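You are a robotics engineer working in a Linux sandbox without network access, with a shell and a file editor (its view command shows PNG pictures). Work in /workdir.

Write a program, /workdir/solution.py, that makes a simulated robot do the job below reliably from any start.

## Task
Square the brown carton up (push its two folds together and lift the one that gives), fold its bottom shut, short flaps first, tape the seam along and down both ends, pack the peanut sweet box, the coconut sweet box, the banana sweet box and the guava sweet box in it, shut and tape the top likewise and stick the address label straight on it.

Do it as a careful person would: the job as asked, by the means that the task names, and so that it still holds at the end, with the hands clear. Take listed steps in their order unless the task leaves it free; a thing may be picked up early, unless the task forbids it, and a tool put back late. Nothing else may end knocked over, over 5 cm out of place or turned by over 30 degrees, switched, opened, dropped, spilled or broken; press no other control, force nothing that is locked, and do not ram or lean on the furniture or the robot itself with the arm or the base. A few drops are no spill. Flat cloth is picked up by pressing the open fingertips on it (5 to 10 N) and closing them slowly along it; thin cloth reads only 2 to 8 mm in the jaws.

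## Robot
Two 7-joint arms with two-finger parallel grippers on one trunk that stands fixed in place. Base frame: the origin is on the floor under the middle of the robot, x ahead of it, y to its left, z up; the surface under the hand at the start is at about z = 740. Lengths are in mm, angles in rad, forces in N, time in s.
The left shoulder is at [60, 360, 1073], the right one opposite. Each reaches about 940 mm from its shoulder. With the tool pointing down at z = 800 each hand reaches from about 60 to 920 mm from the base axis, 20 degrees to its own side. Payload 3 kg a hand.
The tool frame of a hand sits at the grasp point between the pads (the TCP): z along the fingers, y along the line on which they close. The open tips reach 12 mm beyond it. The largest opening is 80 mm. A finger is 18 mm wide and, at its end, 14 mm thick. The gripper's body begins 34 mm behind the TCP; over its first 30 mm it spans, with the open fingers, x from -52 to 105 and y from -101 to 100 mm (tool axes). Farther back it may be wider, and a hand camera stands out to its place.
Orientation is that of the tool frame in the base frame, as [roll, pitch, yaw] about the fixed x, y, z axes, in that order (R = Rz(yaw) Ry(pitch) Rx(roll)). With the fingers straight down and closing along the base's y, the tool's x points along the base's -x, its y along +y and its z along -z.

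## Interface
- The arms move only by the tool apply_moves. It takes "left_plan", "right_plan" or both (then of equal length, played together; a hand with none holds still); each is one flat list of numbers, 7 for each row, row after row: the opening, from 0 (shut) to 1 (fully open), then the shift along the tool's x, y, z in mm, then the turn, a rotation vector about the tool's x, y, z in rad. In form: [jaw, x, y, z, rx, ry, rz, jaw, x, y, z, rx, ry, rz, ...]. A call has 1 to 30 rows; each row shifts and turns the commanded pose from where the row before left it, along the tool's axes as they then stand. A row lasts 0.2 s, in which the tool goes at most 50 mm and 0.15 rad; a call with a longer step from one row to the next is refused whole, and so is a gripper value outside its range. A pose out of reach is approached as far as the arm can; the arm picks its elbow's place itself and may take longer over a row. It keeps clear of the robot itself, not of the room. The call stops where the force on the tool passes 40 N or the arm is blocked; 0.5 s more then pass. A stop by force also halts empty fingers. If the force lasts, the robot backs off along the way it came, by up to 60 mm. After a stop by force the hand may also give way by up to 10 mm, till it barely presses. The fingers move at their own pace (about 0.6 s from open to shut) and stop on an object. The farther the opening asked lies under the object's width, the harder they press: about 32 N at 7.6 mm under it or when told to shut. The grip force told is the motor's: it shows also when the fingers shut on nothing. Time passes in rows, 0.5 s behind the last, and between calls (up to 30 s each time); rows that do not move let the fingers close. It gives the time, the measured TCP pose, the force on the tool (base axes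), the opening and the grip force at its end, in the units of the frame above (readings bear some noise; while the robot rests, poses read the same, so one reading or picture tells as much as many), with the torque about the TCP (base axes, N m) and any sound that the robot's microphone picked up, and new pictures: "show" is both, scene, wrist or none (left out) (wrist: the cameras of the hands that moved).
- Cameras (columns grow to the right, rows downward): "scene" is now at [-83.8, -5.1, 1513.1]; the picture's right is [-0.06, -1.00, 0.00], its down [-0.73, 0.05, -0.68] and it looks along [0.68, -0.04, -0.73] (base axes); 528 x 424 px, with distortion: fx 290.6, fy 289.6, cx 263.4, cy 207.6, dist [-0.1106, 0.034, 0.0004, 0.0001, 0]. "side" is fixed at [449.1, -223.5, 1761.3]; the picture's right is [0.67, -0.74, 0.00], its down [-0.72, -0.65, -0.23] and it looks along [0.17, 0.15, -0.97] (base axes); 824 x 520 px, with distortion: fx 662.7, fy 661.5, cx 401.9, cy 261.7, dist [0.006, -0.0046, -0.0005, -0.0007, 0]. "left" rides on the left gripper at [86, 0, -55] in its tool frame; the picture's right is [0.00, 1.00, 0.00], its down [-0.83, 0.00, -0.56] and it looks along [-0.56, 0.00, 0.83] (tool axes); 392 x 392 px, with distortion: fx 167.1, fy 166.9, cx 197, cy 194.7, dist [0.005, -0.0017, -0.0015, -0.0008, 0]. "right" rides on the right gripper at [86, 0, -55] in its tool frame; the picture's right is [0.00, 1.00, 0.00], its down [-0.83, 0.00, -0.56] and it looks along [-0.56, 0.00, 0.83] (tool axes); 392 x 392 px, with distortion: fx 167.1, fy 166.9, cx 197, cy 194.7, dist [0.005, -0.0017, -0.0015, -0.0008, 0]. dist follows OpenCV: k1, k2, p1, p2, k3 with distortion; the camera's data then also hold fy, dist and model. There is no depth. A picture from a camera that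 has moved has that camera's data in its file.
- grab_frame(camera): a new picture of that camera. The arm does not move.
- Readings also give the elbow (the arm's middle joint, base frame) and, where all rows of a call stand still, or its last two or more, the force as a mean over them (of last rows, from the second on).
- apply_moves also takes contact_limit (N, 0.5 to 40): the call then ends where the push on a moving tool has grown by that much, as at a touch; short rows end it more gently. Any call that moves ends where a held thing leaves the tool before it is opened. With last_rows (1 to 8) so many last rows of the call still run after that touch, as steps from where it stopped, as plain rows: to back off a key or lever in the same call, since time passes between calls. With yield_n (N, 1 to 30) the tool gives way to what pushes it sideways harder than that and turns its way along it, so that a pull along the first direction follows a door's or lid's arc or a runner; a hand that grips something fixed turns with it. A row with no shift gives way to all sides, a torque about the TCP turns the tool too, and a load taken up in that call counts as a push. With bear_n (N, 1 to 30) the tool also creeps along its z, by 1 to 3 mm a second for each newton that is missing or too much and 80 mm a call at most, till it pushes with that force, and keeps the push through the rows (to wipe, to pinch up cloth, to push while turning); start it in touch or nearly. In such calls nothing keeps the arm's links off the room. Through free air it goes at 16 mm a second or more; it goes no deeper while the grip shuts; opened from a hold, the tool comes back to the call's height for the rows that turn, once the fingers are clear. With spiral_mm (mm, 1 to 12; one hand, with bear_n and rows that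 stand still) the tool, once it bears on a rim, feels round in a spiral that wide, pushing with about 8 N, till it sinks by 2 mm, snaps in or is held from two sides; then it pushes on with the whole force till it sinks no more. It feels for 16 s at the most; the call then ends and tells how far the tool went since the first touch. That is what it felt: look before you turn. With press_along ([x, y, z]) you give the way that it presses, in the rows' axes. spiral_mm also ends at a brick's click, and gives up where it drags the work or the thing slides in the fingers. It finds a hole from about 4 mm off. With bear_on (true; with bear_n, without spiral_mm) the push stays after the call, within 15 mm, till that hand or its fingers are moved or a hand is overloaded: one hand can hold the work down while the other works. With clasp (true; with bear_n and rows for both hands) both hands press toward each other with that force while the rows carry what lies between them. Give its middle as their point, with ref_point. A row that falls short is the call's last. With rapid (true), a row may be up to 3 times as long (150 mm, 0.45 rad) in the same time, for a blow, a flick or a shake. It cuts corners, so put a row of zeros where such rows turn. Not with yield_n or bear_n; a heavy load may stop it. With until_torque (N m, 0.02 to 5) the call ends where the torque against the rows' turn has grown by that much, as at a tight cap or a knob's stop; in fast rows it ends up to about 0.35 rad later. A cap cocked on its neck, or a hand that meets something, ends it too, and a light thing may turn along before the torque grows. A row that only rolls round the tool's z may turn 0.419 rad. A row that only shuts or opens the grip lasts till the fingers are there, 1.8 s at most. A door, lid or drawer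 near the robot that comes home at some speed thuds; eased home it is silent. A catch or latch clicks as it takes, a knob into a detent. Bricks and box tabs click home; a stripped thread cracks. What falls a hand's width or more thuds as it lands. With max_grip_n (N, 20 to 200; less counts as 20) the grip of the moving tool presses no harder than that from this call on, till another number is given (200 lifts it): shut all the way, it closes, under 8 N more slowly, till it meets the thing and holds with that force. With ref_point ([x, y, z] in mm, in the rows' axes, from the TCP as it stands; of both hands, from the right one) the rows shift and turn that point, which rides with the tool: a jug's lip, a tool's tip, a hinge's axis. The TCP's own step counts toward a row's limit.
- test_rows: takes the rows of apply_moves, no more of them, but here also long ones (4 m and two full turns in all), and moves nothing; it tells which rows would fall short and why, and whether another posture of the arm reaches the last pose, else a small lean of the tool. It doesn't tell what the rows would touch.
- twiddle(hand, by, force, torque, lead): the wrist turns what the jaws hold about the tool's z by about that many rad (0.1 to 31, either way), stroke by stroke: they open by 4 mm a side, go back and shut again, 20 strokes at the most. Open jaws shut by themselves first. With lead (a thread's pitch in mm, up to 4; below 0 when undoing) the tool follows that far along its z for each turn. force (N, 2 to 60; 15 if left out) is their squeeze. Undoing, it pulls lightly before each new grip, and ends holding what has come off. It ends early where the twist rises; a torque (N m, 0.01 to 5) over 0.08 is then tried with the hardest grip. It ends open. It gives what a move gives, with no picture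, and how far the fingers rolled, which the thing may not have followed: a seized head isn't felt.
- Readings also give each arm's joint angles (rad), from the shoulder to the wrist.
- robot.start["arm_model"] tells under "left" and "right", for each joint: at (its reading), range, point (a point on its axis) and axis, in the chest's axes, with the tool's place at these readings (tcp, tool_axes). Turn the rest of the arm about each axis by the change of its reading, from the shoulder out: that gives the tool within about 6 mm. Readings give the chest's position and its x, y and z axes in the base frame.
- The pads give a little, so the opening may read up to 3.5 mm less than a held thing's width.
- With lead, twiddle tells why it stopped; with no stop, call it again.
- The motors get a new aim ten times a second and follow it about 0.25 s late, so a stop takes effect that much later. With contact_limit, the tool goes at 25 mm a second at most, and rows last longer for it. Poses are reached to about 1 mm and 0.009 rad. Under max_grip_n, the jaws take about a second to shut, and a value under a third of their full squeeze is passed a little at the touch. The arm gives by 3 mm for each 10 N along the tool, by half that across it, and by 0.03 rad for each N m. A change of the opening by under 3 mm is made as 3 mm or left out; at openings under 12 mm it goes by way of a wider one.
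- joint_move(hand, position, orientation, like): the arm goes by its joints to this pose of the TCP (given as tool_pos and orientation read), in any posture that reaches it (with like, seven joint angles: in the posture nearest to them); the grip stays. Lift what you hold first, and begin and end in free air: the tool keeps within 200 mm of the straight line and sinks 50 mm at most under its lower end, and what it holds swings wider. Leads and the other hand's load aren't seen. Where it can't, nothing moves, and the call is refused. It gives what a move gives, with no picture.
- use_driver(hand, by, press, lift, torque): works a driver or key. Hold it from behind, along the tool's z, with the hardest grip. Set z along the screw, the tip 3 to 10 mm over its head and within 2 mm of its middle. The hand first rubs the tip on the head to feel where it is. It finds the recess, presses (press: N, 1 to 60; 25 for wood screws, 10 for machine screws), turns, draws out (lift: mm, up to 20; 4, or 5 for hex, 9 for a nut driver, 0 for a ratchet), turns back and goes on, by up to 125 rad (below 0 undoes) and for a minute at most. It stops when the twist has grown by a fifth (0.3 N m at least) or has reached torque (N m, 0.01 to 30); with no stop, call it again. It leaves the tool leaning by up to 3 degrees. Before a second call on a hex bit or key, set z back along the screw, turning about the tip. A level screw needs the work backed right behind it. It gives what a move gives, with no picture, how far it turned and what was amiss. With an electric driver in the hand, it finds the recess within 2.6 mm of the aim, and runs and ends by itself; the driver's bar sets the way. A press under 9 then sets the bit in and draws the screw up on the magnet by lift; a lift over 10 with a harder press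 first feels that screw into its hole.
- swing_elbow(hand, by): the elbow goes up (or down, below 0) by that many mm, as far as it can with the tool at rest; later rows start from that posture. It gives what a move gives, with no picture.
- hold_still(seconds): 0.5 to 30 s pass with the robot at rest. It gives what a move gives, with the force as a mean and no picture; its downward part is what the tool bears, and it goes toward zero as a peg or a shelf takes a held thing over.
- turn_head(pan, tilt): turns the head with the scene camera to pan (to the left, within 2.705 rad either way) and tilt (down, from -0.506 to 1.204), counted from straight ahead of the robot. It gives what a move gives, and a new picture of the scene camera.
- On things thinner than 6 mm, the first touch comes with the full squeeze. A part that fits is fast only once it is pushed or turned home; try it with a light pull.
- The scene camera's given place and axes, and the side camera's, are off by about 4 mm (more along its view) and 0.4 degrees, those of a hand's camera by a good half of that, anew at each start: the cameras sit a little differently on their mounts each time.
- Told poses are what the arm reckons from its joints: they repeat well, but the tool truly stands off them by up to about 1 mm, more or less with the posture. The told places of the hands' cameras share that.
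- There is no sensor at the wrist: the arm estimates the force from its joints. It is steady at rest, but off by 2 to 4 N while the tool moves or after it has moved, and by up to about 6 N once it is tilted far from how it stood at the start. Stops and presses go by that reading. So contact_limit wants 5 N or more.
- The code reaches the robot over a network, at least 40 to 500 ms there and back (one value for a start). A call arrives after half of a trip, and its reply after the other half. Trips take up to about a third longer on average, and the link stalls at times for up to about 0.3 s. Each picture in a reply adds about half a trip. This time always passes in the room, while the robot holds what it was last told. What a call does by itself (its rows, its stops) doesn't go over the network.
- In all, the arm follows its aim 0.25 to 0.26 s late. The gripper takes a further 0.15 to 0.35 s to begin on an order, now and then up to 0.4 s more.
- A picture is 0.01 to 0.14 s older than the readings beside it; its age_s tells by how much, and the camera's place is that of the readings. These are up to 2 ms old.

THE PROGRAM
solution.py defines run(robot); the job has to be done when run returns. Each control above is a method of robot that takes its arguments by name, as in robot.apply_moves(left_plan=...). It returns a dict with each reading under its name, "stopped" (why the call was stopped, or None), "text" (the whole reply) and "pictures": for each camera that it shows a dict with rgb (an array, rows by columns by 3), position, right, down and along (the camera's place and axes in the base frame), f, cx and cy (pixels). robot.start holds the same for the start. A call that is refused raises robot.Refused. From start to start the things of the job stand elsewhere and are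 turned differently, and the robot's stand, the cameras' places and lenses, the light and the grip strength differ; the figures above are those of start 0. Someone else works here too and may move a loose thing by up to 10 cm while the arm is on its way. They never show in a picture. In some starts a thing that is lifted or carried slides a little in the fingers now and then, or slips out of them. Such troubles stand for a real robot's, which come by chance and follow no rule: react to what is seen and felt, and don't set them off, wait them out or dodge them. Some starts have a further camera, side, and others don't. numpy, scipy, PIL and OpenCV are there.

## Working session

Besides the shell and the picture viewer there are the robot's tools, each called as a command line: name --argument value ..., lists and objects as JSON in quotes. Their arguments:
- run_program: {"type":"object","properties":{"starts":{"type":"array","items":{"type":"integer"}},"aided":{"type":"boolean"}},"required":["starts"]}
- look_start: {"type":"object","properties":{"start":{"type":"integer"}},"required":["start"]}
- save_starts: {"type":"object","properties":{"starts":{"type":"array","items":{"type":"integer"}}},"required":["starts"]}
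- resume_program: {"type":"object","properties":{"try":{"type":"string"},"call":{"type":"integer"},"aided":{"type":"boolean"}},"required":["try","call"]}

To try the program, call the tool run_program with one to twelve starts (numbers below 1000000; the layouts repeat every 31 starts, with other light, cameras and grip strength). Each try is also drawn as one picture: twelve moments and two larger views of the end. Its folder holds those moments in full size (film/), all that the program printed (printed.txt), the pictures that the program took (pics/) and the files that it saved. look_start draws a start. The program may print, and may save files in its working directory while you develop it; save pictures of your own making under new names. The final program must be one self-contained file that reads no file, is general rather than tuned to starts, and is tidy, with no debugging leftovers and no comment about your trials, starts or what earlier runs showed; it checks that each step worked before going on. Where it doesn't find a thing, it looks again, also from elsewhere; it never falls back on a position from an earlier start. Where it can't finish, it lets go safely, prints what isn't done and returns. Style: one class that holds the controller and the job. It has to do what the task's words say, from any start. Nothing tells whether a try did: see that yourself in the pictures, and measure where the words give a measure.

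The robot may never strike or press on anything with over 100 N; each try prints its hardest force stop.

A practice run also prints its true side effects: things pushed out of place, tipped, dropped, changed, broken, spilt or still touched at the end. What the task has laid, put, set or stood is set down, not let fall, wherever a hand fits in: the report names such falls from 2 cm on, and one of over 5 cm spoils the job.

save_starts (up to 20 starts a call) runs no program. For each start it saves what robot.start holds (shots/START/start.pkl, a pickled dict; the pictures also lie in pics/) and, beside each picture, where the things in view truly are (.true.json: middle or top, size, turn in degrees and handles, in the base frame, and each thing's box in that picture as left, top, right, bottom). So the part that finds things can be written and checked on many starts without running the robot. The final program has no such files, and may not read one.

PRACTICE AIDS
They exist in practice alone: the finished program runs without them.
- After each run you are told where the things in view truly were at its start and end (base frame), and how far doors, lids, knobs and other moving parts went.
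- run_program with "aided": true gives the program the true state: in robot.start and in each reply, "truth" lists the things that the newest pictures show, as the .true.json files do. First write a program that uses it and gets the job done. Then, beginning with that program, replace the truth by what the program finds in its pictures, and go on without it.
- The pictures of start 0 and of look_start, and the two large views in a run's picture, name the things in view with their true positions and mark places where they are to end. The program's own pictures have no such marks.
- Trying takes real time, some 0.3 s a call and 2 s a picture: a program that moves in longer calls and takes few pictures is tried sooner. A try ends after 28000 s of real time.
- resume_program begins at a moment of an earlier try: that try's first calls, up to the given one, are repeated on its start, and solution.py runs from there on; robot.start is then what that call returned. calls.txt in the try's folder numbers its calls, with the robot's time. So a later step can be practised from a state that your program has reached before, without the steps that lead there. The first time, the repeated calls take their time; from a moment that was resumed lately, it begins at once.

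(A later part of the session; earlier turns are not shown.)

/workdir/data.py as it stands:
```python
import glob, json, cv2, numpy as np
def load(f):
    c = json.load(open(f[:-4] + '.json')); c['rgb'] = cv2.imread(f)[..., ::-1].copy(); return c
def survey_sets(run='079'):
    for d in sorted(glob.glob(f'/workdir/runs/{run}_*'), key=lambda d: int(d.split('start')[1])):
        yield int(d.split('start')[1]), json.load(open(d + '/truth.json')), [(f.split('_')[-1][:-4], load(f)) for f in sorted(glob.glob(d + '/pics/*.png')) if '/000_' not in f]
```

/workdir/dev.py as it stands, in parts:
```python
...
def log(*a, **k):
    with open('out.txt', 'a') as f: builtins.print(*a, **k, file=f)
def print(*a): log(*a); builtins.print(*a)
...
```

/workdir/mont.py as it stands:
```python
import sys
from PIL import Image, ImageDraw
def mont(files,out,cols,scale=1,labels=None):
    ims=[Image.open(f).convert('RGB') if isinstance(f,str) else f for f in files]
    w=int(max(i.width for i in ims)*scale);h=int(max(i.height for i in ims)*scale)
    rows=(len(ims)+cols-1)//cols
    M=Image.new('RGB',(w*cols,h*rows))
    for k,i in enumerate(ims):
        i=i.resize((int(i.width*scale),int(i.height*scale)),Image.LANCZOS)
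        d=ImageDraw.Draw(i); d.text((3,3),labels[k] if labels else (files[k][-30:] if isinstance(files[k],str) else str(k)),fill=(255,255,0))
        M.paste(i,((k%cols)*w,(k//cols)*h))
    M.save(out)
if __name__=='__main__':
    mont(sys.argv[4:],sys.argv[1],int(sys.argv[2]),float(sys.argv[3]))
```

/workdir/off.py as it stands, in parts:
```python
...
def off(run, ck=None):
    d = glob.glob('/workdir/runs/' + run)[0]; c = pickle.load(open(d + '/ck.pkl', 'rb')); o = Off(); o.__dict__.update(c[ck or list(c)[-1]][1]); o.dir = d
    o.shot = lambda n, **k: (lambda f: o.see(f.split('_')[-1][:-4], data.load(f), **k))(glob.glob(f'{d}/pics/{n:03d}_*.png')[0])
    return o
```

```bash
cd /workdir; cat src/e_flaps.py src/f_late.py
```

```text
    # ---------------------------------------------------------------- the flaps

    def spread_flaps(self):
        """Bends both long flaps outward so that the hands can dip between them."""
        across = np.cross(UP, self.along)

        def push(hand, angle):
            outward = SIDE[hand] * across
            point, _ = on_flap(self.centre + HALF_WIDTH * outward + LONG_HINGE * UP, outward, angle, 56)
            orientation = aim(-cos(25) * UP - sin(25) * outward, outward)
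            return pose(point - orientation @ vec(9, 0, 12), orientation)

        self.move(**{h: [(shift(push(h, -20), 70 * UP), 0.6), push(h, -20)] for h in HANDS})
        self.move(**{h: [push(h, angle) for angle in range(-10, 81, 10)] for h in HANDS}, step=6)
        self.wait(3)
        self.move(**{h: [push(h, 60), push(h, 40), shift(push(h, 30), 120 * UP)] for h in HANDS}, step=20)
        self.check_carton([-42, -42, 0, 0])

    def fold_short_flaps(self):
        """Bends both short flaps in, past level. The hands pass beside each other if the arms would meet."""
        outward, across = {'left': -self.along, 'right': self.along}, np.cross(UP, self.along)

        def push(hand, angle, back=0, apart=0):
            hinge = self.centre + (HALF_LENGTH + BOARD / 2) * outward[hand] + SHORT_HINGE * UP
            point, normal = on_flap(hinge, -outward[hand], angle, np.interp(angle, [0, 55, 85], [62, 55, 42]))
            point += np.interp(angle, [30, 75], [0, apart]) * SIDE[hand] * across
            lean = 30 if hand == 'left' else np.interp(angle, [0, 20, 80], [2, 8, 15])
            return touching(tool(heading(-outward[hand]), lean), point + back * normal, normal)

        def folding(apart):
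            return {h: [push(h, angle, 0, apart) for angle in range(0, 106, 15)] for h in HANDS}

        aside = -130 * across + 50 * UP
        self.move(right=pose(self.centre + (60, -200, 250), tool(90)))
        self.move(**{h: [(shift(push(h, 0, 20), 90 * UP if h == 'left' else aside), 0.0), push(h, 0, 20)] for h in HANDS})
        self.move(**{h: push(h, 0, 6) for h in HANDS}, step=15)
        apart = next((apart for apart in (0, 8, 16) if self.reachable(**folding(apart))), 24)
        self.move(**folding(apart), step=6)
        self.wait(12)
        self.move(**{h: [push(h, 80, 0, apart), push(h, 60, 0, apart), push(h, 45, 10, apart), shift(push(h, 45, 10, apart), 70 * UP)]
                     for h in HANDS}, step=20)
        self.move(left=shift(self.target['left'], 200 * Y), right=pose(self.centre + (30, -200, 250), tool(90)))
        self.check_carton([*self.flaps[:2], 63, 63])

    def fold_long_flaps(self):
        """The right hand keeps the short flaps down until the left long flap lies over them."""
        across = np.cross(UP, self.along)

        def push(hand, angle, back=0):
            outward = SIDE[hand] * across
            hinge = self.centre + (HALF_WIDTH + BOARD / 2) * outward + LONG_HINGE * UP
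            point, normal = on_flap(hinge, -outward, angle, np.interp(angle, [0, 25, 50, 80], [66, 64, 58, 50]))
            return touching(tool(heading(-outward), 35), point + back * normal, normal, 48)

        def fold(hand, back):
            ready = shift(push(hand, -60), back * SIDE[hand] * across)
            self.move(**{hand: [(shift(ready, 90 * UP), 0.6), ready]})
            self.move(**{hand: [push(hand, angle) for angle in range(-60, 51, 10)]}, step=6)

        holder = pose(self.centre - 44 * across + (SHORT_HINGE - 2) * UP, tool(heading(across)))
        self.move(right=[(shift(holder, 150 * UP), 1.0), shift(holder, 70 * UP)])
        self.move(right=holder, step=8)
        fold('left', 22)
        self.move(right=shift(holder, 140 * UP))
        fold('right', 42)
        self.move(**{h: [push(h, angle) for angle in (60, 70, 80, 92)] for h in HANDS}, step=5)
        self.wait(8)
        self.move(**{h: [push(h, 70), push(h, 50), push(h, 35), shift(push(h, 35), 80 * UP)] for h in HANDS}, step=15)
        self.check_carton([53, 53, 90, 90])

    def hold_seam(self):
        """The left hand presses both long flaps shut near the robot's end of the seam."""
        hold = touching(tool(heading(self.along), 10), self.centre - 65 * self.along + LID * UP, UP, 80)
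        self.move(left=[(shift(hold, 130 * UP), 1.0), shift(hold, 70 * UP)])
        rest = self.force('left')[2]
        self.move(left=shift(hold, 8 * UP), step=8)
        self.grip('left', 0.3)
        self.move(left=shift(hold, -7 * UP), step=3)
        if self.force('left')[2] - rest < 4:
            raise Trouble('the flaps are not under the fingers')

    # ---------------------------------------------------------------- the tape gun

    def grip_gun(self, in_gun):
        grasp = self.places['gun'] @ in_gun
        self.move(right=self.way_to('right', shift(grasp, 45 * UP), 0.6))
        self.confirm('gun', 'right')
        self.move(right=grasp, step=10, spare=PARTS['gun'], contact_limit=TOUCH)
        self.confirm('gun', 'right', play=15)
        self.forget('gun')
        if not 19 < self.grip('right', 0, max_grip_n=200) < 26:
            raise Trouble('the handle of the tape gun is not between the fingers')

    def release_gun(self, gun):
        self.grip('right', 0.6)
        self.nudge('right', 60 * UP)
        self.note_place('gun', gun)

    def slide_gun(self, goal):
        """Slides the lying gun toward goal by its handle; where no hand fits there, first pulls it clear by its roll."""
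        gun, grips = self.places['gun'], [pose((x, *GUN_GRIP[1:]), tool(yaw, pitch))
                                          for x in (GUN_GRIP[0], -110) for yaw, pitch in ((0, 0), (0, 15), (180, 0))]

        def room(frames, grip):
            return self.room(sweep(frames, np.vstack([outline_of('gun', 40), place(grip, self.hand_points[::4])])), PARTS['gun'])

        def grasp_room(frame, grip):
            return min(room([frame, shift(frame, 80 * UP), shift(frame, 160 * UP)], grip), slack('right', frame @ grip) + 30)

        for grip in grips:
            if grasp_room(gun, grip) > 5:
                way = self.sliding_way(gun, goal, partial(room, grip=grip))
                if room(way, grip) > 3 and self.reachable(right=self.way_to('right', gun @ grip) + [frame @ grip for frame in way[1:]]):
                    self.grip_gun(grip)
                    self.move(right=[frame @ grip for frame in way[1:]], step=10, turn=4)
                    return self.release_gun(goal)
        best = max(grasp_room(gun, grip) for grip in grips)
        self.pull_clear('right', 'gun', place(gun, HUB), lambda frame: max(grasp_room(frame, grip) for grip in grips) - max(best, 0) - 20)

    def topple_gun(self):
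        """Pinches the roll of the gun that rests on an edge, slides it to where there is room and tips it onto its plate."""
        gun, outline = self.places['gun'], outline_of('gun', 40)
        views = [self.look_at('right', place(gun, (0, 0, aside))) for aside in (-120, 120)]
        _, gun = max((self.fit_on_edge(views, rest, [numbers_of(gun)]) for rest in GUN_ON_EDGE), key=first)
        self.note_place('gun', gun)
        grasp = pose((*place(gun, (*HUB[:2], 0))[:2], TABLE + 98), tool(heading(gun[:3, 0])))

        def tipped(frame, angle, by):
            return shift(turn_about(frame, (*grasp[:2, 3] - 29 * gun[:2, 2], TABLE), np.cross(gun[:3, 2], UP), angle), by)

        def room(by):
            return self.room(sweep([shift(gun, stage) for stage in np.linspace(0, by, 10)], outline), PARTS['gun'])

        for distance, direction in product(range(0, 300, 20), range(0, 360, 20)):
            by = distance * spin(UP, direction) @ X
            way = [tipped(grasp, angle, by) for angle in (0, 15, 30, 45)]
            away, lying = way[-1] @ pose((0, 0, -80)), tipped(gun, 90, by)
            if (self.room_for('gun', lying) > 30 and room(by) > min(5, room(0 * by) - 1)
                    and all(min(self.clearance(frame, 1, PARTS['gun'])[0], slack('right', frame)) > 8 for frame in (*way, away))):
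                break
        else:
            raise Trouble('there is no room to lay the tape gun down')
        self.move(right=self.way_to('right', shift(grasp, 70 * UP), 1.0))
        self.move(right=grasp, step=8, spare=PARTS['gun'], contact_limit=TOUCH)
        self.forget('gun')
        if not 44 < self.grip('right', 0, max_grip_n=30) < 64:
            raise Trouble('the roll of the tape gun is not between the fingers')
        self.move(right=way, step=10, turn=3)
        self.grip('right', 1)
        self.move(right=away, step=6)
        self.note_place('gun', lying)

    def bring_gun(self, goal, play):
        """Sees to it that the gun lies at goal, within this distance and angle, wherever it has come to rest."""
        self.things['carton'] = (level(*self.centre[:2], heading(self.along)), (225, 165, 2 * (self.centre[2] + LID + 60 - TABLE)))
        try:
            for attempt in range(7):
                gun = self.find('gun')
                if np.less(offset(gun, goal), play).all():
                    return self.find_carton() if attempt else None
                if gun[2, 2] < 0.5:
                    self.topple_gun()
                else:
                    self.slide_gun(goal)
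            raise Trouble('the tape gun does not slide')
        finally:
            self.forget('carton')

    def fetch_gun(self):
        """Makes sure that the gun lies about at its place, and near enough to be taken."""
        self.in_gun = pose(GUN_GRIP, tool(0, np.interp(self.centre[0], [535, 565], [-20, -10])))
        self.bring_gun(self.gun_home, (120, 40))
        gun = self.places['gun']
        missing = 25 - slack('right', gun @ self.in_gun)
        if missing > 0:
            self.bring_gun(shift(gun, (1.2 * missing + 12) * unit((shoulder('right') - gun[:3, 3]) * (1, 1, 0))), (8, 10))
        self.park('right')

    def return_gun(self, play):
        self.bring_gun(self.gun_home, play)
        self.park('right')

    def gun_way(self):
        """Stands the gun up beside the carton. Its nose stays on the table, or it would droop in the fingers."""
        upright = gun_frame(vec(max(600, self.edge + 50), min(self.centre[1] - 230, -470), 0), -UP, -X)
        rim = ROLLER + vec(*[(ROLLER_RADIUS * cos(a), ROLLER_RADIUS * sin(a), z) for a in range(0, 360, 15) for z in (-29, 27)])
        gun, way = self.places['gun'], []
        for part in np.linspace(0, 1, 10):
            orientation = gun[:3, :3] @ cv2.Rodrigues(part * turn_between(gun, upright))[0]
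            roller = (1 - part) * place(gun, ROLLER) + part * place(upright, ROLLER)
            frame = pose(roller - orientation @ ROLLER, orientation)
            rise = TABLE + np.interp(part, [0, 0.1, 0.7, 1], [0, 0.5, 1.5, 8]) - place(frame, rim)[:, 2].min()
            way.append(shift(frame, rise * UP) @ self.in_gun)
        return way

    def take_gun(self):
        """Stands the gun up, sets its roller on the table to learn how far it stands out of the fingers, and lifts it."""
        self.grip_gun(self.in_gun)
        way = self.gun_way()
        self.put_down['right'] = self.put_gun_down
        self.move(right=way[1:], step=20, turn=4)
        self.in_gun = shift(self.in_gun, (way[-1][2, 3] - 8 - self.press('right', 7, 24)) * X)
        self.nudge('right', (self.centre[2] - TABLE + 88) * UP)
        if self.gun_has_slid():
            raise Trouble('the tape gun has slid in the fingers')

    def gun_has_slid(self):
        """Looks at the handle between the fingers; if it has slid or turned there, notes how it is held now."""
        view, hand, handle = self.view('right'), self.measured('right'), lattice(*corners(*HANDLE)[[0, -1]], 6)

        def held(out, droop, twist):
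            return pose(self.in_gun[:3, 3] + out * UP, spin(Y, droop) @ spin(UP, twist) @ self.in_gun[:3, :3])

        def shape(*change):
            points = place(hand @ np.linalg.inv(held(*change)), handle)
            depths = project(view, points)[1]
            return [points[depths > min(16, np.median(depths))]]

        change, match = fit([view], ['handle'], shape, [(0, 0, 0), (12, 8, 0)], (3, 3, 3))
        slid = match > 0.5 and 6 < np.abs(change).max() < 40
        if slid:
            self.in_gun = held(*change)
        return slid

    def put_gun_down(self):
        self.gun_has_slid()
        way = self.gun_way()[::-1]
        over = shift(way[0], (self.centre[2] - TABLE + 80) * UP)
        self.nudge('right', max(0, self.centre[2] + LID + 30 - self.roller()[2]) * UP, step=20)
        self.move(right=[over, shift(way[0], 25 * UP)])
        self.move(right=way, step=20, turn=4)
        self.put_down.pop('right', None)
        self.release_gun(self.places['gun'])
        self.park('right')

    def roller(self):
        return place(self.target['right'] @ np.linalg.inv(self.in_gun), ROLLER)

    def run_tape(self):
        """Rolls the tape up the far end, along the seam toward the robot and down the near end; tells whether it was heard to run on all three.

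        The roller is aimed a few mm inside the card, and less so at the two edges, where it would jam. At the near end
        the gun is tilted as far as the arm allows, so that the push does not twist it in the fingers.
        """
        across, end, wall = np.cross(UP, self.along), HALF_LENGTH + BOARD, HALF_LENGTH + BOARD + 3 - self.bite

        def at(along, up, tilt):
            roller = self.centre + along * self.along + (LID + up) * UP
            return gun_frame(roller, -sin(tilt) * self.along - cos(tilt) * UP, sin(tilt) * UP - cos(tilt) * self.along) @ self.in_gun

        def roll(*stages, step=5):
            before = self.heard.count('rip')
            self.move(right=[at(*stage) for stage in stages], step=step)
            return self.heard.count('rip') - before

        roll((end + 35, 50, -8), (end + 25, -47, -8), step=30)
        self.heard.clear()
        far = roll((end + 14, -47, -8), (wall, -44, -8), step=3) + roll((wall, 3, -8))
        roll((end + 2, 10, -8), (end - 2, 12, -8), step=3)
        top = roll((end - 12, 9.5, -8), (end - 22, 7.5, -8), (45, 7.5 - self.bite / 2, -8))
        side = touching(tool(heading(-across), 30), self.centre + 58 * across + LID * UP, UP, 80)
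        lifted = shift(self.target['left'], 40 * UP)
        self.move(left=[lifted, shift(lifted, 120 * across), (shift(side, 40 * across + 40 * UP), 1.0), shift(side, 8 * UP)])
        self.move(left=shift(side, -9 * UP), step=3)
        top += roll((-30, 7 - self.bite / 2, -18), (-end, 6, -45))
        away = [at(-end - 24, 10, -42), at(-end + 15, 70, -25)]

        def possible(tilt):
            tail = place(at(-end - 24, -40, tilt) @ np.linalg.inv(self.in_gun), corners(*HANDLE)[:4])
            return (np.linalg.norm((tail - shoulder('right'))[:, :2], axis=1).min() > SHOULDER
                    and self.reachable(right=[at(-end - 16, 0, tilt), at(-end - 24, -40, tilt), *away]))

        tilt = next(filter(possible, (-66, -62, -58, -54)), -50)
        roll((-end - 12, 6, -50), (-end - 16, -1, tilt), (-end - 14, -9, tilt), step=3)
        whole = 'snap' not in self.heard
        near = roll((-wall - 2, -16, tilt), step=3) + roll((-wall - 2, -40, tilt))
        roll((-end - 22, -40, tilt))
        self.move(right=away, left=[shift(side, 40 * UP), shift(side, 150 * across + 100 * UP)], step=25)
        return whole and far > 0 and top > 6 and near > 0

    def tape(self):
        """Tapes the seam. Once the strip lies, a mishap with the gun is left to the next step."""
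        self.fetch_gun()
        self.hold_seam()
        self.take_gun()
        laid, slid = self.run_tape(), self.gun_has_slid()
        self.flaps = [90] * 4
        try:
            self.park('left')
            self.put_gun_down()
        except Trouble:
            self.retreat()
        if slid:
            raise Trouble('the tape gun has slid in the fingers')
        if not laid:
            self.bite = min(self.bite + 2, 3)
            raise Trouble('the tape does not come off the gun')
        self.check_carton([90] * 4)

    # ---------------------------------------------------------------- turning over

    @staticmethod
    def palm(hand, base, quarter, angle, away, clear):
        """The pose in which a hand clasps the carton over base by its long wall, at angle into its first or second quarter turn.

        The fingertips only hold on card while they are nearly square to it.
        """
        start, lean, along, up = ((180, -10, -77, 40), (270, 15, -67, 56))[quarter]
        inward = -SIDE[hand] * Y
        outline = vec(*[(x, 0, z) for x in (-HALF_LENGTH - BOARD, HALF_LENGTH + BOARD) for z in (-LID, LONG_HINGE + FLAP)])
        orientation = spin(Y, start + angle) @ aim(cos(lean) * inward - sin(lean) * UP, UP)
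        middle = (clear - (outline @ spin(Y, start + angle).T)[:, 2].min()) * UP
        point = middle + spin(Y, angle) @ (along, 0, up) - inward * (HALF_WIDTH + BOARD + away)
        return base @ pose(point - orientation @ vec(9 * np.sign(lean), 0, 12), orientation)

    def tip_over(self, quarter):
        """Clasps the carton, tips it away from the robot by a quarter turn and sets it straight on its spot."""
        start, goal, press = vec(*self.centre[:2], heading(self.along)), vec(*self.spot, 0), (-5, -8)[quarter]

        def at(hand, angle, away, clear):
            return self.palm(hand, level(*start + (goal - start) * angle / 90), quarter, angle, away, clear)

        def both(*stages, **options):
            self.move(**{hand: [at(hand, *stage) for stage in stages] for hand in HANDS}, **options)

        self.move(**{hand: (at(hand, 0, 30, 70), 0.44) for hand in HANDS})
        both((0, 14, 20), (0, 10, 0))
        both((0, press, 0), step=3)
        if (self.force('left') - self.force('right'))[1] / 2 < 6:
            raise Trouble('the carton is not between the hands')
        both(*[(angle, press, 10) for angle in range(0, 91, 10)], step=15, turn=5)
        self.centre[:2], self.along, self.flaps = self.spot, X, None
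        self.quarters.remove(quarter)
        room = min(self.clearance(at(hand, 90, away, 0), 0.44)[0] for hand in HANDS for away in (press, 12))
        rest = np.clip(8 - room, 0, 10)
        both((90, press, rest), (90, 4, rest), step=3)
        both((90, 12, rest), (90, 14, 25), (90, 30, 70))

    def turn_over(self):
        while self.quarters:
            self.tip_over(self.quarters[0])
        self.park(*HANDS)
        self.centre[2] = TABLE + LID
        self.check_carton([0] * 4)
```

```bash
cd /workdir; cat src/g_pack.py src/h_label.py src/y_run.py src/z_tail.py; cat off.py; cat mk; cat rep.sh
```

```text
    # ---------------------------------------------------------------- the sweet boxes

    def grasp(self, name, box, pitches, things=None):
        """The best way to take a box by its long sides with the hand at one of these pitches."""
        length, width, height = SWEETS[name]
        found = []
        for yaw, pitch, play in product(wrist_yaw('left', heading(box[:3, 0]) + vec(0, 180)), pitches, (22, 14)):
            along, jaw = np.sign(pitch) * (10 - length / 2) if abs(pitch) > 20 else -7, (width + play) / 80
            frame = pose(box[:3, 3] + spin(UP, yaw) @ vec(along, 0, height / 2 + 1), tool(yaw, pitch))
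            room = min(self.clearance(shift(frame, rise * UP), jaw, [name], things)[0] for rise in (0, 20, 45, 70, 100, 140))
            room = min(room, slack('left', frame) + 3, 190 + yaw, 95 - yaw)
            merit = min(room, 12) + play / 10 - abs(yaw + 60) / 100 - abs(pitch) / 10
            found.append((merit, SimpleNamespace(room=room, frame=frame, jaw=jaw, pitch=pitch)))
        return max(found, key=first)[1]

    def later_room(self, name, box):
        """The clearance with which a box at this place can be taken once the open carton stands at its spot."""
        gone = ('flat', *list(SWEETS)[:list(SWEETS).index(name)])
        things = {other: thing for other, thing in self.things.items() if other not in gone}
        return self.grasp(name, box, [PACKING_PITCH[name]], {**parts_of('carton', level(*self.spot, 0)), **things}).room

    def free_sweet(self, name):
        top = place(self.places[name], SWEETS[name][2] / 2 * UP)
        self.pull_clear('left', name, top, lambda box: self.grasp(name, box, ASIDE_PITCHES).room)

    def take_sweet(self, name, pitches, make_room):
        """Picks a box up with the left hand and gives the hand's pitch."""
        for _ in range(4):
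            grasp = self.grasp(name, self.find(name), pitches)
            if grasp.room >= 5:
                break
            make_room(name)
        else:
            raise Trouble(f'the {name} sweet box cannot be picked up')
        self.move(left=self.way_to('left', shift(grasp.frame, 70 * UP), grasp.jaw), spare=[name])
        self.confirm(name, 'left')
        self.move(left=grasp.frame, step=8, spare=[name], contact_limit=TOUCH)
        self.confirm(name, 'left')
        if abs(self.grip('left', 0, max_grip_n=20, spare=[name]) + 1 - SWEETS[name][1]) > 4:
            raise Trouble(f'the {name} sweet box is not between the fingers')
        self.forget(name)
        self.put_down['left'] = partial(self.set_down, name, self.places[name], grasp)
        self.nudge('left', 110 * UP)
        return grasp.pitch

    def set_down(self, name, box, grasp):
        """Sets the held box on the table."""
        self.move(left=self.way_to('left', shift(grasp.frame, 60 * UP), height=1000 if 'carton' in self.things else 880), spare=PARTS['carton'])
        self.move(left=grasp.frame, step=8)
        self.put_down.pop('left', None)
        self.grip('left', grasp.jaw)
        self.nudge('left', 80 * UP)
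        self.note_place(name, box)

    def free_place(self, name, pitch):
        """The nearest place that the carton does not need and from which a box can easily be taken again."""
        now = self.places[name]
        places = [level(x, y, yaw, now[2, 3]) for x in np.arange(self.edge + 60, 850, 25)
                  for y in np.arange(-150, self.left_edge - 65, 25) for yaw in (0, -45, -90, -135)]
        places = [frame for frame in places if box_distance(self.needed, frame, SWEETS[name]) > 25]
        places.sort(key=lambda frame: np.linalg.norm(frame[:3, 3] - now[:3, 3]))
        for gap in (36, 24, 14):
            for frame in places:
                if self.room_for(name, frame) > gap and min(self.grasp(name, frame, [pitch]).room, self.later_room(name, frame)) > gap / 2:
                    return frame
        raise Trouble(f'there is no free place for the {name} sweet box')

    def set_aside(self, name):
        pitch = self.take_sweet(name, ASIDE_PITCHES, self.free_sweet)
        goal = self.free_place(name, pitch)
        self.set_down(name, goal, self.grasp(name, goal, [pitch]))

    def clear_boxes(self, names):
        """Sets the boxes aside that are in the carton's way or would be hard to take later, the one that is easiest to take first."""
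        self.park('right')
        while names:
            name = max(names, key=lambda name: self.grasp(name, self.places[name], ASIDE_PITCHES).room)
            names.remove(name)
            self.set_aside(name)
        self.park('left')

    def put_sweet(self, name, end, base):
        """Lowers the held box into the far (end 1) or near (end -1) half of the carton, onto the height base."""
        width, height = SWEETS[name][1:]
        tilted = PACKING_PITCH[name] < 0
        orientation = tool(heading(end * self.along), 6 if tilted else 0)

        def at(out, z):
            return pose(vec(*(self.centre + end * out * self.along)[:2], z), orientation)

        out, low = (55, TABLE + 61) if tilted else (45, base + height - 4)
        self.move(left=self.way_to('left', at(40, 990)))
        self.move(left=[at(40, 930), at(40, 862), at(out, 838)], step=12, spare=PARTS['carton'])
        self.move(left=at(out, low), step=5, spare=PARTS['carton'])
        self.put_down.pop('left')
        self.grip('left', (width + 12) / 80, spare=PARTS['carton'])
        self.move(left=[at(out, 838), at(40, 862)], step=15, spare=PARTS['carton'])
        self.move(left=at(40, 1020), spare=PARTS['carton'])

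    def lies_inside(self, name, end, base):
        """Tells, looking in from above, whether a box lies in its half of the carton."""
        view = self.look_at('left', vec(*(self.centre + end * 45 * self.along)[:2], base), 300)
        shape = box_shape((*SWEETS[name][:2], 0), base + SWEETS[name][2])
        starts = [(*(self.centre + end * out * self.along)[:2], heading(self.along)) for out in (25, 45, 60)]
        found, _ = fit([view], [name, BANDS[name]], shape, starts, (6, 6, 6))
        share = agreement([view], [colour(view, name) * view.seen], shape(*found))
        return share > 0.2 and box_distance(vec(*found[:2], TABLE + 50), *self.things['carton']) < -10

    def pack(self, name):
        """Adds a box to one of two piles. The lower ones are held tilted, so that they reach down to the floor."""
        index = list(SWEETS).index(name)
        end, base = (-1) ** index, TABLE + 2 * BOARD + (list(SWEETS.values())[index - 2][2] if index > 1 else 0)
        self.things.update(self.carton_parts())
        self.needed = footprint(self.things['carton'][0], 260, 300)
        if name in self.things or not self.lies_inside(name, end, base):
            self.take_sweet(name, [PACKING_PITCH[name]], self.set_aside)
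            self.find_carton('right')
            self.things.update(self.carton_parts())
            self.put_sweet(name, end, base)
            if not self.lies_inside(name, end, base):
                raise Trouble(f'the {name} sweet box is not seen in the carton')
        self.forget('carton')
        if self.loose == [name]:
            self.park('left')
            self.find_carton()
        self.loose.remove(name)

    # ---------------------------------------------------------------- the label

    def slide_carton(self, goal):
        """Slides the shut carton with the right hand."""
        self.park('left')
        self.drag_carton('carton', [level(*at, heading(self.along), self.centre[2]) for at in np.linspace(self.centre[:2], goal, 6)], LID)
        self.centre = vec(*goal, self.centre[2])
        self.find_carton('right')

    def label_pinch(self):
        """The pose in which the left hand takes the label, and the label's direction; the carton is slid out of that hand's way."""
        def free(x, y, margin):
            frame = level(x, y, heading(self.along), self.centre[2])
            return min(box_distance(swept, frame, SHUT), self.room(place(frame, lattice(*corners(SHUT)[[0, -1]]))), x - self.edge - 45) > margin

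        for _ in range(4):
            label = self.find('label')
            orientation = aim(cos(35) * label[:3, 0] - sin(35) * UP, label[:3, 1])
            pinch = pose(place(label, (13 - LABEL[0] / 2, 0, 9)) - 12 * orientation[:, 2], orientation)
            swept = sweep([pinch, shift(pinch, -30 * label[:3, 0]), pinch @ pose((0, 0, -90))], self.hand_points)
            if free(*self.centre[:2], 6):
                return pinch, label[:3, 0]
            goals = (self.centre[:2] + distance * vec(cos(angle), sin(angle)) for distance in range(10, 220, 10) for angle in range(270, 89, -30))
            self.slide_carton(next((goal for goal in goals if free(*goal, 16)), self.centre[:2] - (0, 60)))
            self.park('right')
        raise Trouble('there is no room to take the label')

    def take_label(self):
        """Pinches the end of the label that stands over the feeder's edge and draws it off."""
        pinch, ahead = self.label_pinch()
        del self.things['label']
        self.move(left=self.way_to('left', shift(pinch, 10 * UP - 30 * ahead), 0.5, 950))
        self.confirm('label', 'left', play=15)
        self.move(left=[shift(pinch, -25 * ahead), pinch], step=5, spare=['feeder'], contact_limit=TOUCH)
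        self.confirm('label', 'left', play=20)
        if not 0.15 < self.grip('left', 0, max_grip_n=200) < 1.5:
            raise Trouble('the label is not between the fingers')
        self.move(left=pinch @ pose((0, 0, -90)), step=5, spare=['feeder'])
        self.nudge('left', 130 * UP)

    def lay_label(self):
        """Lays the label beside the seam, free end first."""
        self.take_label()
        if np.linalg.norm(self.centre[:2] - self.spot) > 45:
            self.slide_carton(self.spot)
        else:
            self.find_carton('right')
        across = np.cross(UP, self.along)
        orientation = aim(cos(38) * self.along - sin(38) * UP, across)

        def at(angle, back=0):
            tips = self.centre + 38 * across + (40 - back - 87 * cos(angle)) * self.along + (LID + 87 * sin(angle)) * UP
            return pose(tips - 12 * orientation[:, 2], orientation)

        self.move(left=[shift(at(45), 80 * UP), shift(at(45), 15 * UP)])
        self.move(left=[at(angle) for angle in (45, 35, 25, 15, 11)], step=4)
        self.grip('left', 0.12)
        self.move(left=shift(at(11, 30), 8 * UP), step=3)
        self.nudge('left', 100 * UP)
        self.find_stuck_label()

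    def find_stuck_label(self):
        """The frame of the label on the carton."""
        top = self.centre + LID * UP
        starts = [(*top[:2] + (x, y), heading(self.along)) for x in (-30, 0, 30) for y in (0, 38)]
        (x, y, yaw), match = fit([self.look_at('left', top, 260)], ['white'], box_shape((*LABEL, 0), top[2]), starts, (6, 6, 4))
        if match < 0.3:
            raise Trouble('the label is not seen on the carton')
        return level(x, y, yaw, top[2])

    def press_label(self):
        """Dabs the label on from end to end."""
        self.find_carton()
        self.park('right')
        label = self.find_stuck_label()
        dabs = [touching(tool(heading(label[:3, 0]), 5), place(label, (along, 0, 0)), UP, 24) for along in (40, 20, 0, -20, -40)]
        self.move(left=[(shift(dabs[0], 70 * UP), 0.3), shift(dabs[0], 12 * UP)])
        for dab in dabs:
            self.move(left=[shift(dab, 8 * UP), shift(dab, -5 * UP), None, None, shift(dab, 8 * UP)], step=4)
        skew = wrap(heading(self.find_stuck_label()[:3, 0]) - heading(self.along), 180)
        self.park('left')
        if abs(skew) > 8:
            print(f'The label sits askew by {abs(skew):.0f} degrees.')

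    # ---------------------------------------------------------------- the job

    def steps(self):
        def shut(side, play):
            return [(f'fold the short {side} flaps', self.fold_short_flaps), (f'fold the long {side} flaps', self.fold_long_flaps),
                    (f'tape the {side}', self.tape), ('put the tape gun back', partial(self.return_gun, play))]

        return [('find the things', self.survey), ('square the carton up', self.square_up), ('stand it up', self.stand_up),
                ('spread the bottom flaps', self.spread_flaps), *shut('bottom', (120, 40)),
                ('turn the carton over', self.turn_over), ('spread the top flaps', self.spread_flaps),
                *[(f'pack the {name} sweet box', partial(self.pack, name)) for name in SWEETS], *shut('top', (20, 10)),
                ('lay the label on', self.lay_label), ('press the label on', self.press_label)]

    def persist(self, step):
        """Tries a step until it works, backing off and looking again after each trouble; gives the last trouble if it never does."""
        trouble = None
        for _ in range(TRIES):
            try:
                if trouble and self.flaps:
                    self.find_carton()
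                step()
                return None
            except (Trouble, self.robot.Refused) as error:
                trouble = error
                self.retreat()
        return trouble

    def run(self):
        steps = self.steps()
        for index, (_, step) in enumerate(steps):
            trouble = self.persist(step)
            if trouble:
                print(f'Not done ({trouble}):', ', '.join(words for words, _ in steps[index:]))
                return
        print('The carton is packed, taped and labelled.')


def run(robot):
    CartonPacker(robot).run()
"""offline access to the perception: exec(open('off.py').read())"""
import glob, json, re, sys, time
exec(''.join(open(f).read() for f in sorted(glob.glob('/workdir/src/*.py'))))
np.set_printoptions(suppress=True, precision=1, linewidth=200)
import data, kin
class Off(CartonPacker):
    def __init__(s):
        s.reading = {}; s.hand_points = np.vstack([lattice(*p) for p in HAND_PARTS]); s.greys = {}; s.edge = 500.; s.things = {}; s.mounts = {h: [] for h in HANDS}; s.places = {}; s.loose = list(SWEETS)
    def picture(s, cam): return s.pic
    def see(s, cam, pic, frames=None, gaps=None, elbows=None):
        s.pic = pic
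        for h in HANDS:
            T = (frames or {}).get(h, pose((380, 560 * SIDE[h], 1100), tool()))
            if h == cam:
                R = vec(pic['right'], pic['down'], pic['along']).T @ vec((0, 1, 0), (-.826, 0, -.563), (-.563, 0, .826)); T = pose(pic['position'] - R @ vec(86, 0, -55), R)
            s.reading.update({h + '_tool_pos': T[:3, 3], h + '_orientation': Rotation.from_matrix(T[:3, :3]).as_euler('xyz'), h + '_finger_gap': (gaps or {}).get(h, 80), h + '_elbow': (elbows or {}).get(h, (0, 420 * SIDE[h], 1400))})
        v = s.view(cam); v.pic = pic; return v
def show(v, shapes=(), k=2, ev=None):
    p = v.pic; lens = vec((p['f'], 0, p['cx']), (0, p['fy'], p['cy']), (0, 0, 1))
    im = cv2.undistort(p['rgb'], lens, vec(*p['dist']))[..., ::-1] if ev is None else np.uint8(np.dstack([(evidence(v, ev) + 1) * 110] * 3))
    im = cv2.resize(np.uint8(im * (0.6 + 0.4 * v.seen[..., None])), None, fx=k, fy=k, interpolation=cv2.INTER_CUBIC)
    for sh in shapes:
        for part in sh: cv2.polylines(im, [cv2.convexHull(np.int32((project(v, part)[0] + .5) * k * 16 - 8))], True, (0, 255, 0), 1, cv2.LINE_AA, 4)
    return im

import pickle
def off(run, ck=None):
    d = glob.glob('/workdir/runs/' + run)[0]; c = pickle.load(open(d + '/ck.pkl', 'rb')); o = Off(); o.__dict__.update(c[ck or list(c)[-1]][1]); o.dir = d
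    o.shot = lambda n, **k: (lambda f: o.see(f.split('_')[-1][:-4], data.load(f), **k))(glob.glob(f'{d}/pics/{n:03d}_*.png')[0])
    return o
#!/usr/bin/env python3
"""mk exp.py [runprefix checkpoint]  -> solution.py (dev build);  mk final -> tidy build"""
import sys, glob, pickle, base64, py_compile
src = ''.join(open(f).read() for f in sorted(glob.glob('src/*.py')))
if sys.argv[1] != 'final':
    src += open('dev.py').read() + open('aid.py').read() + open(sys.argv[1]).read()
    import os; src += '\nFROM, UNTIL = %r, %r\n' % (os.environ.get('FROM') or (sys.argv[3] if len(sys.argv) > 3 else None), os.environ.get('UNTIL'))
    src += 'CKNAME = %r\n' % (sys.argv[3] if len(sys.argv) > 3 else '')
    if len(sys.argv) > 2:
        d = glob.glob('runs/%s*' % sys.argv[2])[0]; ck = pickle.load(open(d + '/ck.pkl', 'rb'))
        n, st = ck[sys.argv[3]]
        if len(sys.argv) > 4: n = int(sys.argv[4])
        print('try', d[5:], 'call', n, [l for l in open(d + '/calls.txt') if l.split() and l.split()[0] == str(n)])
        src += '\nCK = %r\n' % base64.b64encode(pickle.dumps((n, st)))
open('solution.py', 'w').write(src); py_compile.compile('solution.py', doraise=True)
#!/bin/bash
# rep.sh RUN : brief report of a batch
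for d in /workdir/runs/$1_*; do echo "== ${d##*/} $(grep -h '^spots' $d/out.txt | cut -c1-60) $(grep -h '  tape' $d/out.txt | tr -d '\n') $(tail -1 $d/out.txt | grep -o -E 'DONE|FAILED.*')"; grep -h -E "TROUBLE|REFUSED" $d/out.txt | sed 's/stopped in row/row/; s/the force on the tool passed its limit/force/' | cut -c1-150 | head -${2:-4}; done
```

```bash
cd /workdir; cat pic.py; cat dev.py; head -40 runs/109_start123/out.txt | cut -c1-200; python3 pic.py 109_start123 12 15 70
```

```text
"""pic.py run call [call..]: picture files taken by these calls"""
import sys,glob,json,re
def at(run, call):
    d=glob.glob('/workdir/runs/'+run)[0]
    lines=[l.split() for l in open(d+'/calls.txt') if l.split() and l.split()[0].isdigit()]
    k=sum(1 for l in lines if int(l[0])<=call and l[3] in('grab_frame','turn_head'))
    fs=sorted([f for f in glob.glob(d+'/pics/*.png') if not f.split('/')[-1].startswith('000')], key=lambda f:int(f.split('/')[-1].split('_')[0]))
    return fs[k-1]
if __name__=='__main__': print(*[at(sys.argv[1],int(c)) for c in sys.argv[2:]])

import pickle, os, base64, sys, builtins
np.set_printoptions(suppress=True, precision=1, linewidth=220)
CK = None
LAST = {}
NOW = SimpleNamespace(s=None, step='', brief=[], fit=None)
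def log(*a, **k):
    with open('out.txt', 'a') as f: builtins.print(*a, **k, file=f)
def print(*a): log(*a); builtins.print(*a)
def where(skip=('move', 'nudge', 'grip', 'both', 'roll', '_move', '__init__', '_fit', '<listcomp>', 'fold')):
    f = sys._getframe(1); out = []
    while f and len(out) < 2:
        if f.f_code.co_name not in skip: out.append(f'{f.f_code.co_name}:{f.f_lineno}')
        f = f.f_back
    return '<'.join(out)
class Trouble(Exception):
    def __init__(e, text):
        super().__init__(text); s = NOW.s
        short = text.replace('; the commanded pose is now the measured one', '').replace('(the readings are from after the stop)', '').replace('\n', ' ')
        log('TROUBLE', s.robot.n, where(), short)
        for h in HANDS: log('   ', h, s.measured(h)[:3, 3], s.reading[h + '_joint angles'])
        NOW.brief.append(f'[{NOW.step} #{s.robot.n} {where().split("<")[0]} {short[:75]}]')
        s.checkpoint(f'trouble{len(NOW.brief)}')
class Count:
    def __init__(s, r, n): s._r, s.n, s.start, s.Refused = r, n, r.start, r.Refused
    def __getattr__(s, k):
        f = getattr(s._r, k)
        def g(**kw):
            s.n += 1
            try: return f(**kw)
            except s.Refused as e:
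                log('REFUSED', k, e); NOW.brief.append(f'[{NOW.step} refused {k} {str(e)[:60]}]'); raise
        return g
_plain_fit = fit
def _fit(views, names, shape, starts, steps, margin=35):
    found, match = _plain_fit(views, names, shape, starts, steps, margin); NOW.fit = found, match
    w = where()
    if w.startswith('confirm'): log(f'  #{NOW.s.robot.n} {w} {names[0]} {found - starts[0]} {match:.2f}')
    elif not w.startswith(('calibrate', 'recognise')): log(f'  #{NOW.s.robot.n} {w} {names[0]} {found} {match:.2f}')
    return found, match
fit = _fit
class Dev(CartonPacker):
    truth = {}
    def carton_views(s, hands):
        s.truth = {}
        return super().carton_views(hands)
    def move(s, left=None, right=None, **k):
        n = len(s.all_heard)
        try: super().move(left, right, **k)
        finally:
            hs = [h for h, w in zip(HANDS, (left, right)) if w is not None]
            with open('moves.txt', 'a') as f:
                f.write(f"{s.robot.n} t={s.reading['t']:.0f} {where()} " + ' '.join(f"{h[0]}{np.int32(s.measured(h)[:3, 3])} F{s.force(h)} g{s.gap(h)}" for h in hs) + ' ' + ' '.join(s.all_heard[n:]) + '\n')
    all_heard = []
    def take(s, o):
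        t = o.get('truth')
        if o.get('heard'): s.all_heard += [w.strip() for w in str(o['heard']).split(',')]
        if t:
            s.truth = dict(s.truth)
            for k in (t['things'] if isinstance(t, dict) else t):
                s.truth[k['name']] = k; n = k['name']
                if 'centre' in k and (n.endswith('box') or n in ('red tape gun', 'label feeder', 'brown carton')):
                    c = np.array(k['centre']); old = LAST.setdefault(n, (c, 0)); LAST[n] = (c, o.get('t'))
                    if np.linalg.norm(c - old[0]) > 12 and c[2] < 800: log(f"  MOVED {n} {old[0]}@{old[1]} -> {c}@{o.get('t')} yaw {k['yaw']} tilt {k.get('tilt')}")
        with open('log.txt', 'a') as f:
            f.write(f"{s.robot.n} t={o.get('t')} " + ' | '.join(f"{h[0]} {o.get(h + '_tool_pos')} F{o.get(h + '_contact_force')} g{o.get(h + '_finger_gap')} q{o.get(h + '_joint angles')}" for h in HANDS) + f" {o.get('heard') or ''} {o.get('stopped') or ''}\n")
        return super().take(o)
    def true_carton(s):
        t = {n[13:]: v for n, v in s.truth.items() if n.startswith('brown carton')}
        w = [v['now'] if 'back' not in n else 180 - v['now'] for n, v in t.items() if n.endswith('wall')]
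        th = np.mean(w) if w else 90; e = vec(cos(th), 0, sin(th)); n = vec(-sin(th), 0, cos(th))
        mid = {'front': vec(0, 0, -1.75), 'back': 150 * e + vec(0, 0, 1.75), 'left': vec(-105, 0, 0) + 75 * e + 1.75 * n, 'right': vec(105, 0, 0) + 75 * e - 1.75 * n}
        A = []; B = []
        for k, v in t.items():
            p = k.split()
            if k == '': A.append(mid['front']); B.append(v['centre'])
            elif p[-1] == 'wall': A.append(mid[p[0]]); B.append(v['centre'])
            elif p[-1] == 'flap': A.append(mid[p[0]] + vec(0, (51 if p[0] in ('front', 'back') else 47) * (1 if p[1] == 'top' else -1), 0)); B.append(v['pivot'])
        if len(A) < 3: return None, th, ''
        A = np.array(A) - 75 * e; B = np.array(B, float)
        R = Rotation.align_vectors(B - B.mean(0), A - A.mean(0))[0].as_matrix(); c = B.mean(0) - R @ A.mean(0)
        sh = lambda n: ''.join(w[0] if w not in ('back', 'bottom') else {'back': 'k', 'bottom': 'B'}[w] for w in n.split()[:2])
        return pose(c, np.c_[R[:, 0], -R[:, 2], R[:, 1]]), th, ' '.join(f"{sh(n)}={v['now']:.0f}" for n, v in sorted(t.items()) if n.endswith('flap'))
    def fit_carton(s, *a):
        r = super().fit_carton(*a)
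        K, th, fl = s.true_carton() if s.truth else (None, 0, '')
        if K is not None: log(f'      err {s.centre - K[:3, 3]} {wrap(r[1] - heading(K[:3, 0]), 180):.1f} th={th:.0f} {fl}')
        return r
    def recognise(s, name, views, *a):
        ok = super().recognise(name, views, *a)
        t = s.truth.get({'gun': 'red tape gun', 'label': 'address label'}.get(name, name + ' sweet box')); f = s.places.get(name, np.eye(4))
        log(f'  #{s.robot.n} see', name, ok, '%.2f' % NOW.fit[1], f[:2, 3], '%.1f' % heading(f[:3, 0]), 'err %s %.1f' % (f[:2, 3] - t['centre'][:2], wrap(heading(f[:3, 0]) - t['yaw'], 90)) if t else '')
        return ok
    def choose_spots(s):
        super().choose_spots(); log('spots', s.flat_spot[:2, 3], vec(*s.spot), 'edge', s.edge, s.in_the_way(s.reserved))
    def gun_note(s, tag):
        s.truth = {}; s.picture('right'); t = s.truth.get('red tape gun')
        if not t: return
        G = np.linalg.inv(s.measured('right') @ np.linalg.inv(s.in_gun)); c, h = place(G, t['centre']), place(G, t['handles'][0])
        log(f'  #{s.robot.n} gun', tag, 'in_gun', s.in_gun[:3, 3], 'centre', c, 'handle', h, 'droop %.1f' % np.degrees(np.arctan2(h[2] - c[2], c[0] - h[0])), s.reading['right_grip_force'])
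    def take_gun(s):
        super().take_gun()
        if AIDED: s.gun_note('up')
    def run_tape(s):
        n = len(s.all_heard); ok = super().run_tape(); log('  tape', ok, ''.join(w[0] for w in s.all_heard[n:]))
        if AIDED: s.gun_note('after')
        return ok
    def lies_inside(s, *a):
        s.truth = {}; ok = super().lies_inside(*a)
        if s.truth: log('   ', [(n[:3], np.round(np.array(t['centre']) - s.centre * [1, 1, 0]).tolist(), t['yaw'], t.get('tilt')) for n, t in s.truth.items() if 'sweet' in n and np.linalg.norm(np.array(t['centre']) - s.centre) < 150])
        return ok
    def checkpoint(s, name):
        d = {k: v for k, v in s.__dict__.items() if k not in ('robot', 'reading', 'ck', 'truth', 'put_down', 'all_heard')}
        s.ck[name] = pickle.loads(pickle.dumps((s.robot.n, d)))
        pickle.dump(s.ck, open('ck.pkl', 'wb'))
    def named_steps(s):
        names = [getattr(f, '__name__', None) or (f.args[0] if f.func.__name__ == 'pack' else f.func.__name__) for _, f in s.steps()]
        return [(n + '2' * (n in names[:i]), f) for i, (n, (_, f)) in enumerate(zip(names, s.steps()))]
    def play(s, steps):
        for name, step in steps:
            NOW.step = name; s.checkpoint(name)
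            log('STEP', name, 'call', s.robot.n, 't', round(s.reading['t']))
            if s.persist(step): return print(*NOW.brief[-7:], 'FAILED', name)
        s.checkpoint('end'); print(*NOW.brief[-7:], 'DONE')
def boot(robot):
    global AIDED
    n, d = pickle.loads(base64.b64decode(CK)) if CK else (0, {})
    s = Dev(Count(robot, n)); s.__dict__.update(d); s.ck = {}; NOW.s = s; AIDED = 'truth' in robot.start
    for h in HANDS:
        if offset(s.target[h], s.measured(h))[0] > 12: s.target[h] = s.measured(h)
    if d and 'back' not in d: s.back = min(d['things']['poster'][0][0, 3] - 72.5, s.edge + 520)
    return s
STEP survey call 0 t 0
  #9 see flat True 0.94 [ 583.7 -350.6] -57.6 
  #9 see gun True 0.83 [ 604.1 -640.1] 7.6 err [ 1.1 -8.1] 0.6
  #9 see label True 0.78 [690.4  18.6] -31.5 err [ -5.6 -10.4] 0.5
  #9 see peanut True 0.83 [581.  -28.4] 6.8 err [-1.  -9.4] -2.2
  #9 see coconut True 0.82 [529.9 239.3] 152.5 err [ -5.1 -13.7] 1.5
  #9 see banana True 0.81 [566.8  66.8] 63.6 err [ -3.2 -11.2] 0.6
  #9 see guava True 0.87 [666.5 174. ] 48.2 err [ -7.5 -12. ] -1.8
  #12 see gun True 0.77 [ 605.  -635.2] 6.8 err [ 2.  -3.2] -0.2
  #15 see peanut True 0.66 [584.6 -21.1] 2.8 err [ 2.6 -2.1] -6.2
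  #15 see flat False -1.00 [ 583.7 -350.6] -57.6 
  #19 see flat True 0.95 [ 583.4 -350.8] -57.9 
  #22 see peanut False 0.25 [584.6 -21.1] 2.8 err [ 2.6 -2.1] -6.2
  #22 see flat False -1.00 [ 583.4 -350.8] -57.9 
  #26 see flat True 0.95 [ 583.2 -350.8] -57.9 
  #29 see peanut False 0.13 [584.6 -21.1] 2.8 err [ 2.6 -2.1] -6.2
  #29 see flat False -1.00 [ 583.2 -350.8] -57.9 
  #33 see flat True 0.95 [ 583.1 -350.7] -57.9 
  #36 see peanut False 0.25 [584.6 -21.1] 2.8 err [ 2.6 -2.1] -6.2
  #36 see flat False -1.00 [ 583.1 -350.7] -57.9 
  #40 see flat True 0.95 [ 583.1 -350.7] -57.9 
TROUBLE 40 find:774<survey:792 the flat cannot be seen clearly
    left [ 379.9  559.8 1100.2] [-0.054, -0.614, -0.443, 2.527, -0.269, 1.196, -0.323]
    right [ 379.7 -560.6 1099.5] [-0.19, -0.581, -0.326, 2.529, -0.192, 1.18, -0.393]
  #67 see flat True 0.94 [ 583.  -350.7] -57.9 
  #67 see gun True 0.83 [ 604.1 -640.2] 7.6 err [ 1.1 -8.2] 0.6
  #67 see label True 0.77 [690.4  18.6] -31.5 err [ -5.6 -10.4] 0.5
  #67 see peanut True 0.83 [580.9 -28.3] 6.8 err [-1.1 -9.3] -2.2
  #67 see coconut True 0.82 [529.8 239.4] 152.4 err [ -5.2 -13.6] 1.4
  #67 see banana True 0.81 [566.9  66.9] 63.4 err [ -3.1 -11.1] 0.4
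  #67 see guava True 0.87 [666.5 174. ] 48.1 err [ -7.5 -12. ] -1.9
  #70 see gun False -0.31 [ 604.1 -640.2] 7.6 err [ 1.1 -8.2] 0.6
  #74 see gun True 0.83 [ 604.1 -640.1] 7.6 err [ 1.1 -8.1] 0.6
  #77 see gun False -0.24 [ 604.1 -640.1] 7.6 err [ 1.1 -8.1] 0.6
  #81 see gun True 0.84 [ 604.1 -640.1] 7.6 err [ 1.1 -8.1] 0.6
  #84 see gun False -0.31 [ 604.1 -640.1] 7.6 err [ 1.1 -8.1] 0.6
  #88 see gun True 0.83 [ 604.1 -640.2] 7.5 err [ 1.1 -8.2] 0.5
  #91 see gun False -0.28 [ 604.1 -640.2] 7.5 err [ 1.1 -8.2] 0.5
  #95 see gun True 0.83 [ 604.  -640.2] 7.5 err [ 1.  -8.2] 0.5
TROUBLE 95 find:774<survey:791 the gun cannot be seen clearly
/workdir/runs/109_start123/pics/012_right.png /workdir/runs/109_start123/pics/016_right.png /workdir/runs/109_start123/pics/076_right.png
```

```bash
cd /workdir; python3 mont.py v/m.png 3 1.2 runs/109_start123/pics/012_right.png runs/109_start123/pics/016_right.png runs/109_start123/pics/076_right.png; python3 - <<'E'
exec(open('/workdir/off.py').read())
o=off('109_start123','trouble1')
print(o.greys, o.edge)
for n in (12,16,76):
    im=np.float32(data.load(glob.glob(o.dir+'/pics/%03d_*.png'%n)[0])['rgb'])
    print(n, [np.log(im[r,c]+4).round(2) for r,c in ((40,40),(60,350),(200,30),(200,370))])
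E
```

```text
{'scene': array([4.847, 4.849, 4.81 ], dtype=float32), 'right': array([5.105, 4.888, 4.533], dtype=float32)} 396.0
12 [array([5.17, 5.12, 5.09], dtype=float32), array([5.16, 4.95, 4.58], dtype=float32), array([5.27, 5.23, 5.2 ], dtype=float32), array([5.42, 5.38, 5.31], dtype=float32)]
16 [array([4.91, 4.92, 4.89], dtype=float32), array([5.02, 5.02, 5.  ], dtype=float32), array([4.81, 4.82, 4.8 ], dtype=float32), array([4.37, 4.41, 4.43], dtype=float32)]
76 [array([5.28, 5.23, 5.2 ], dtype=float32), array([5.27, 5.06, 4.7 ], dtype=float32), array([5.37, 5.33, 5.29], dtype=float32), array([5.51, 5.47, 5.4 ], dtype=float32)]
```

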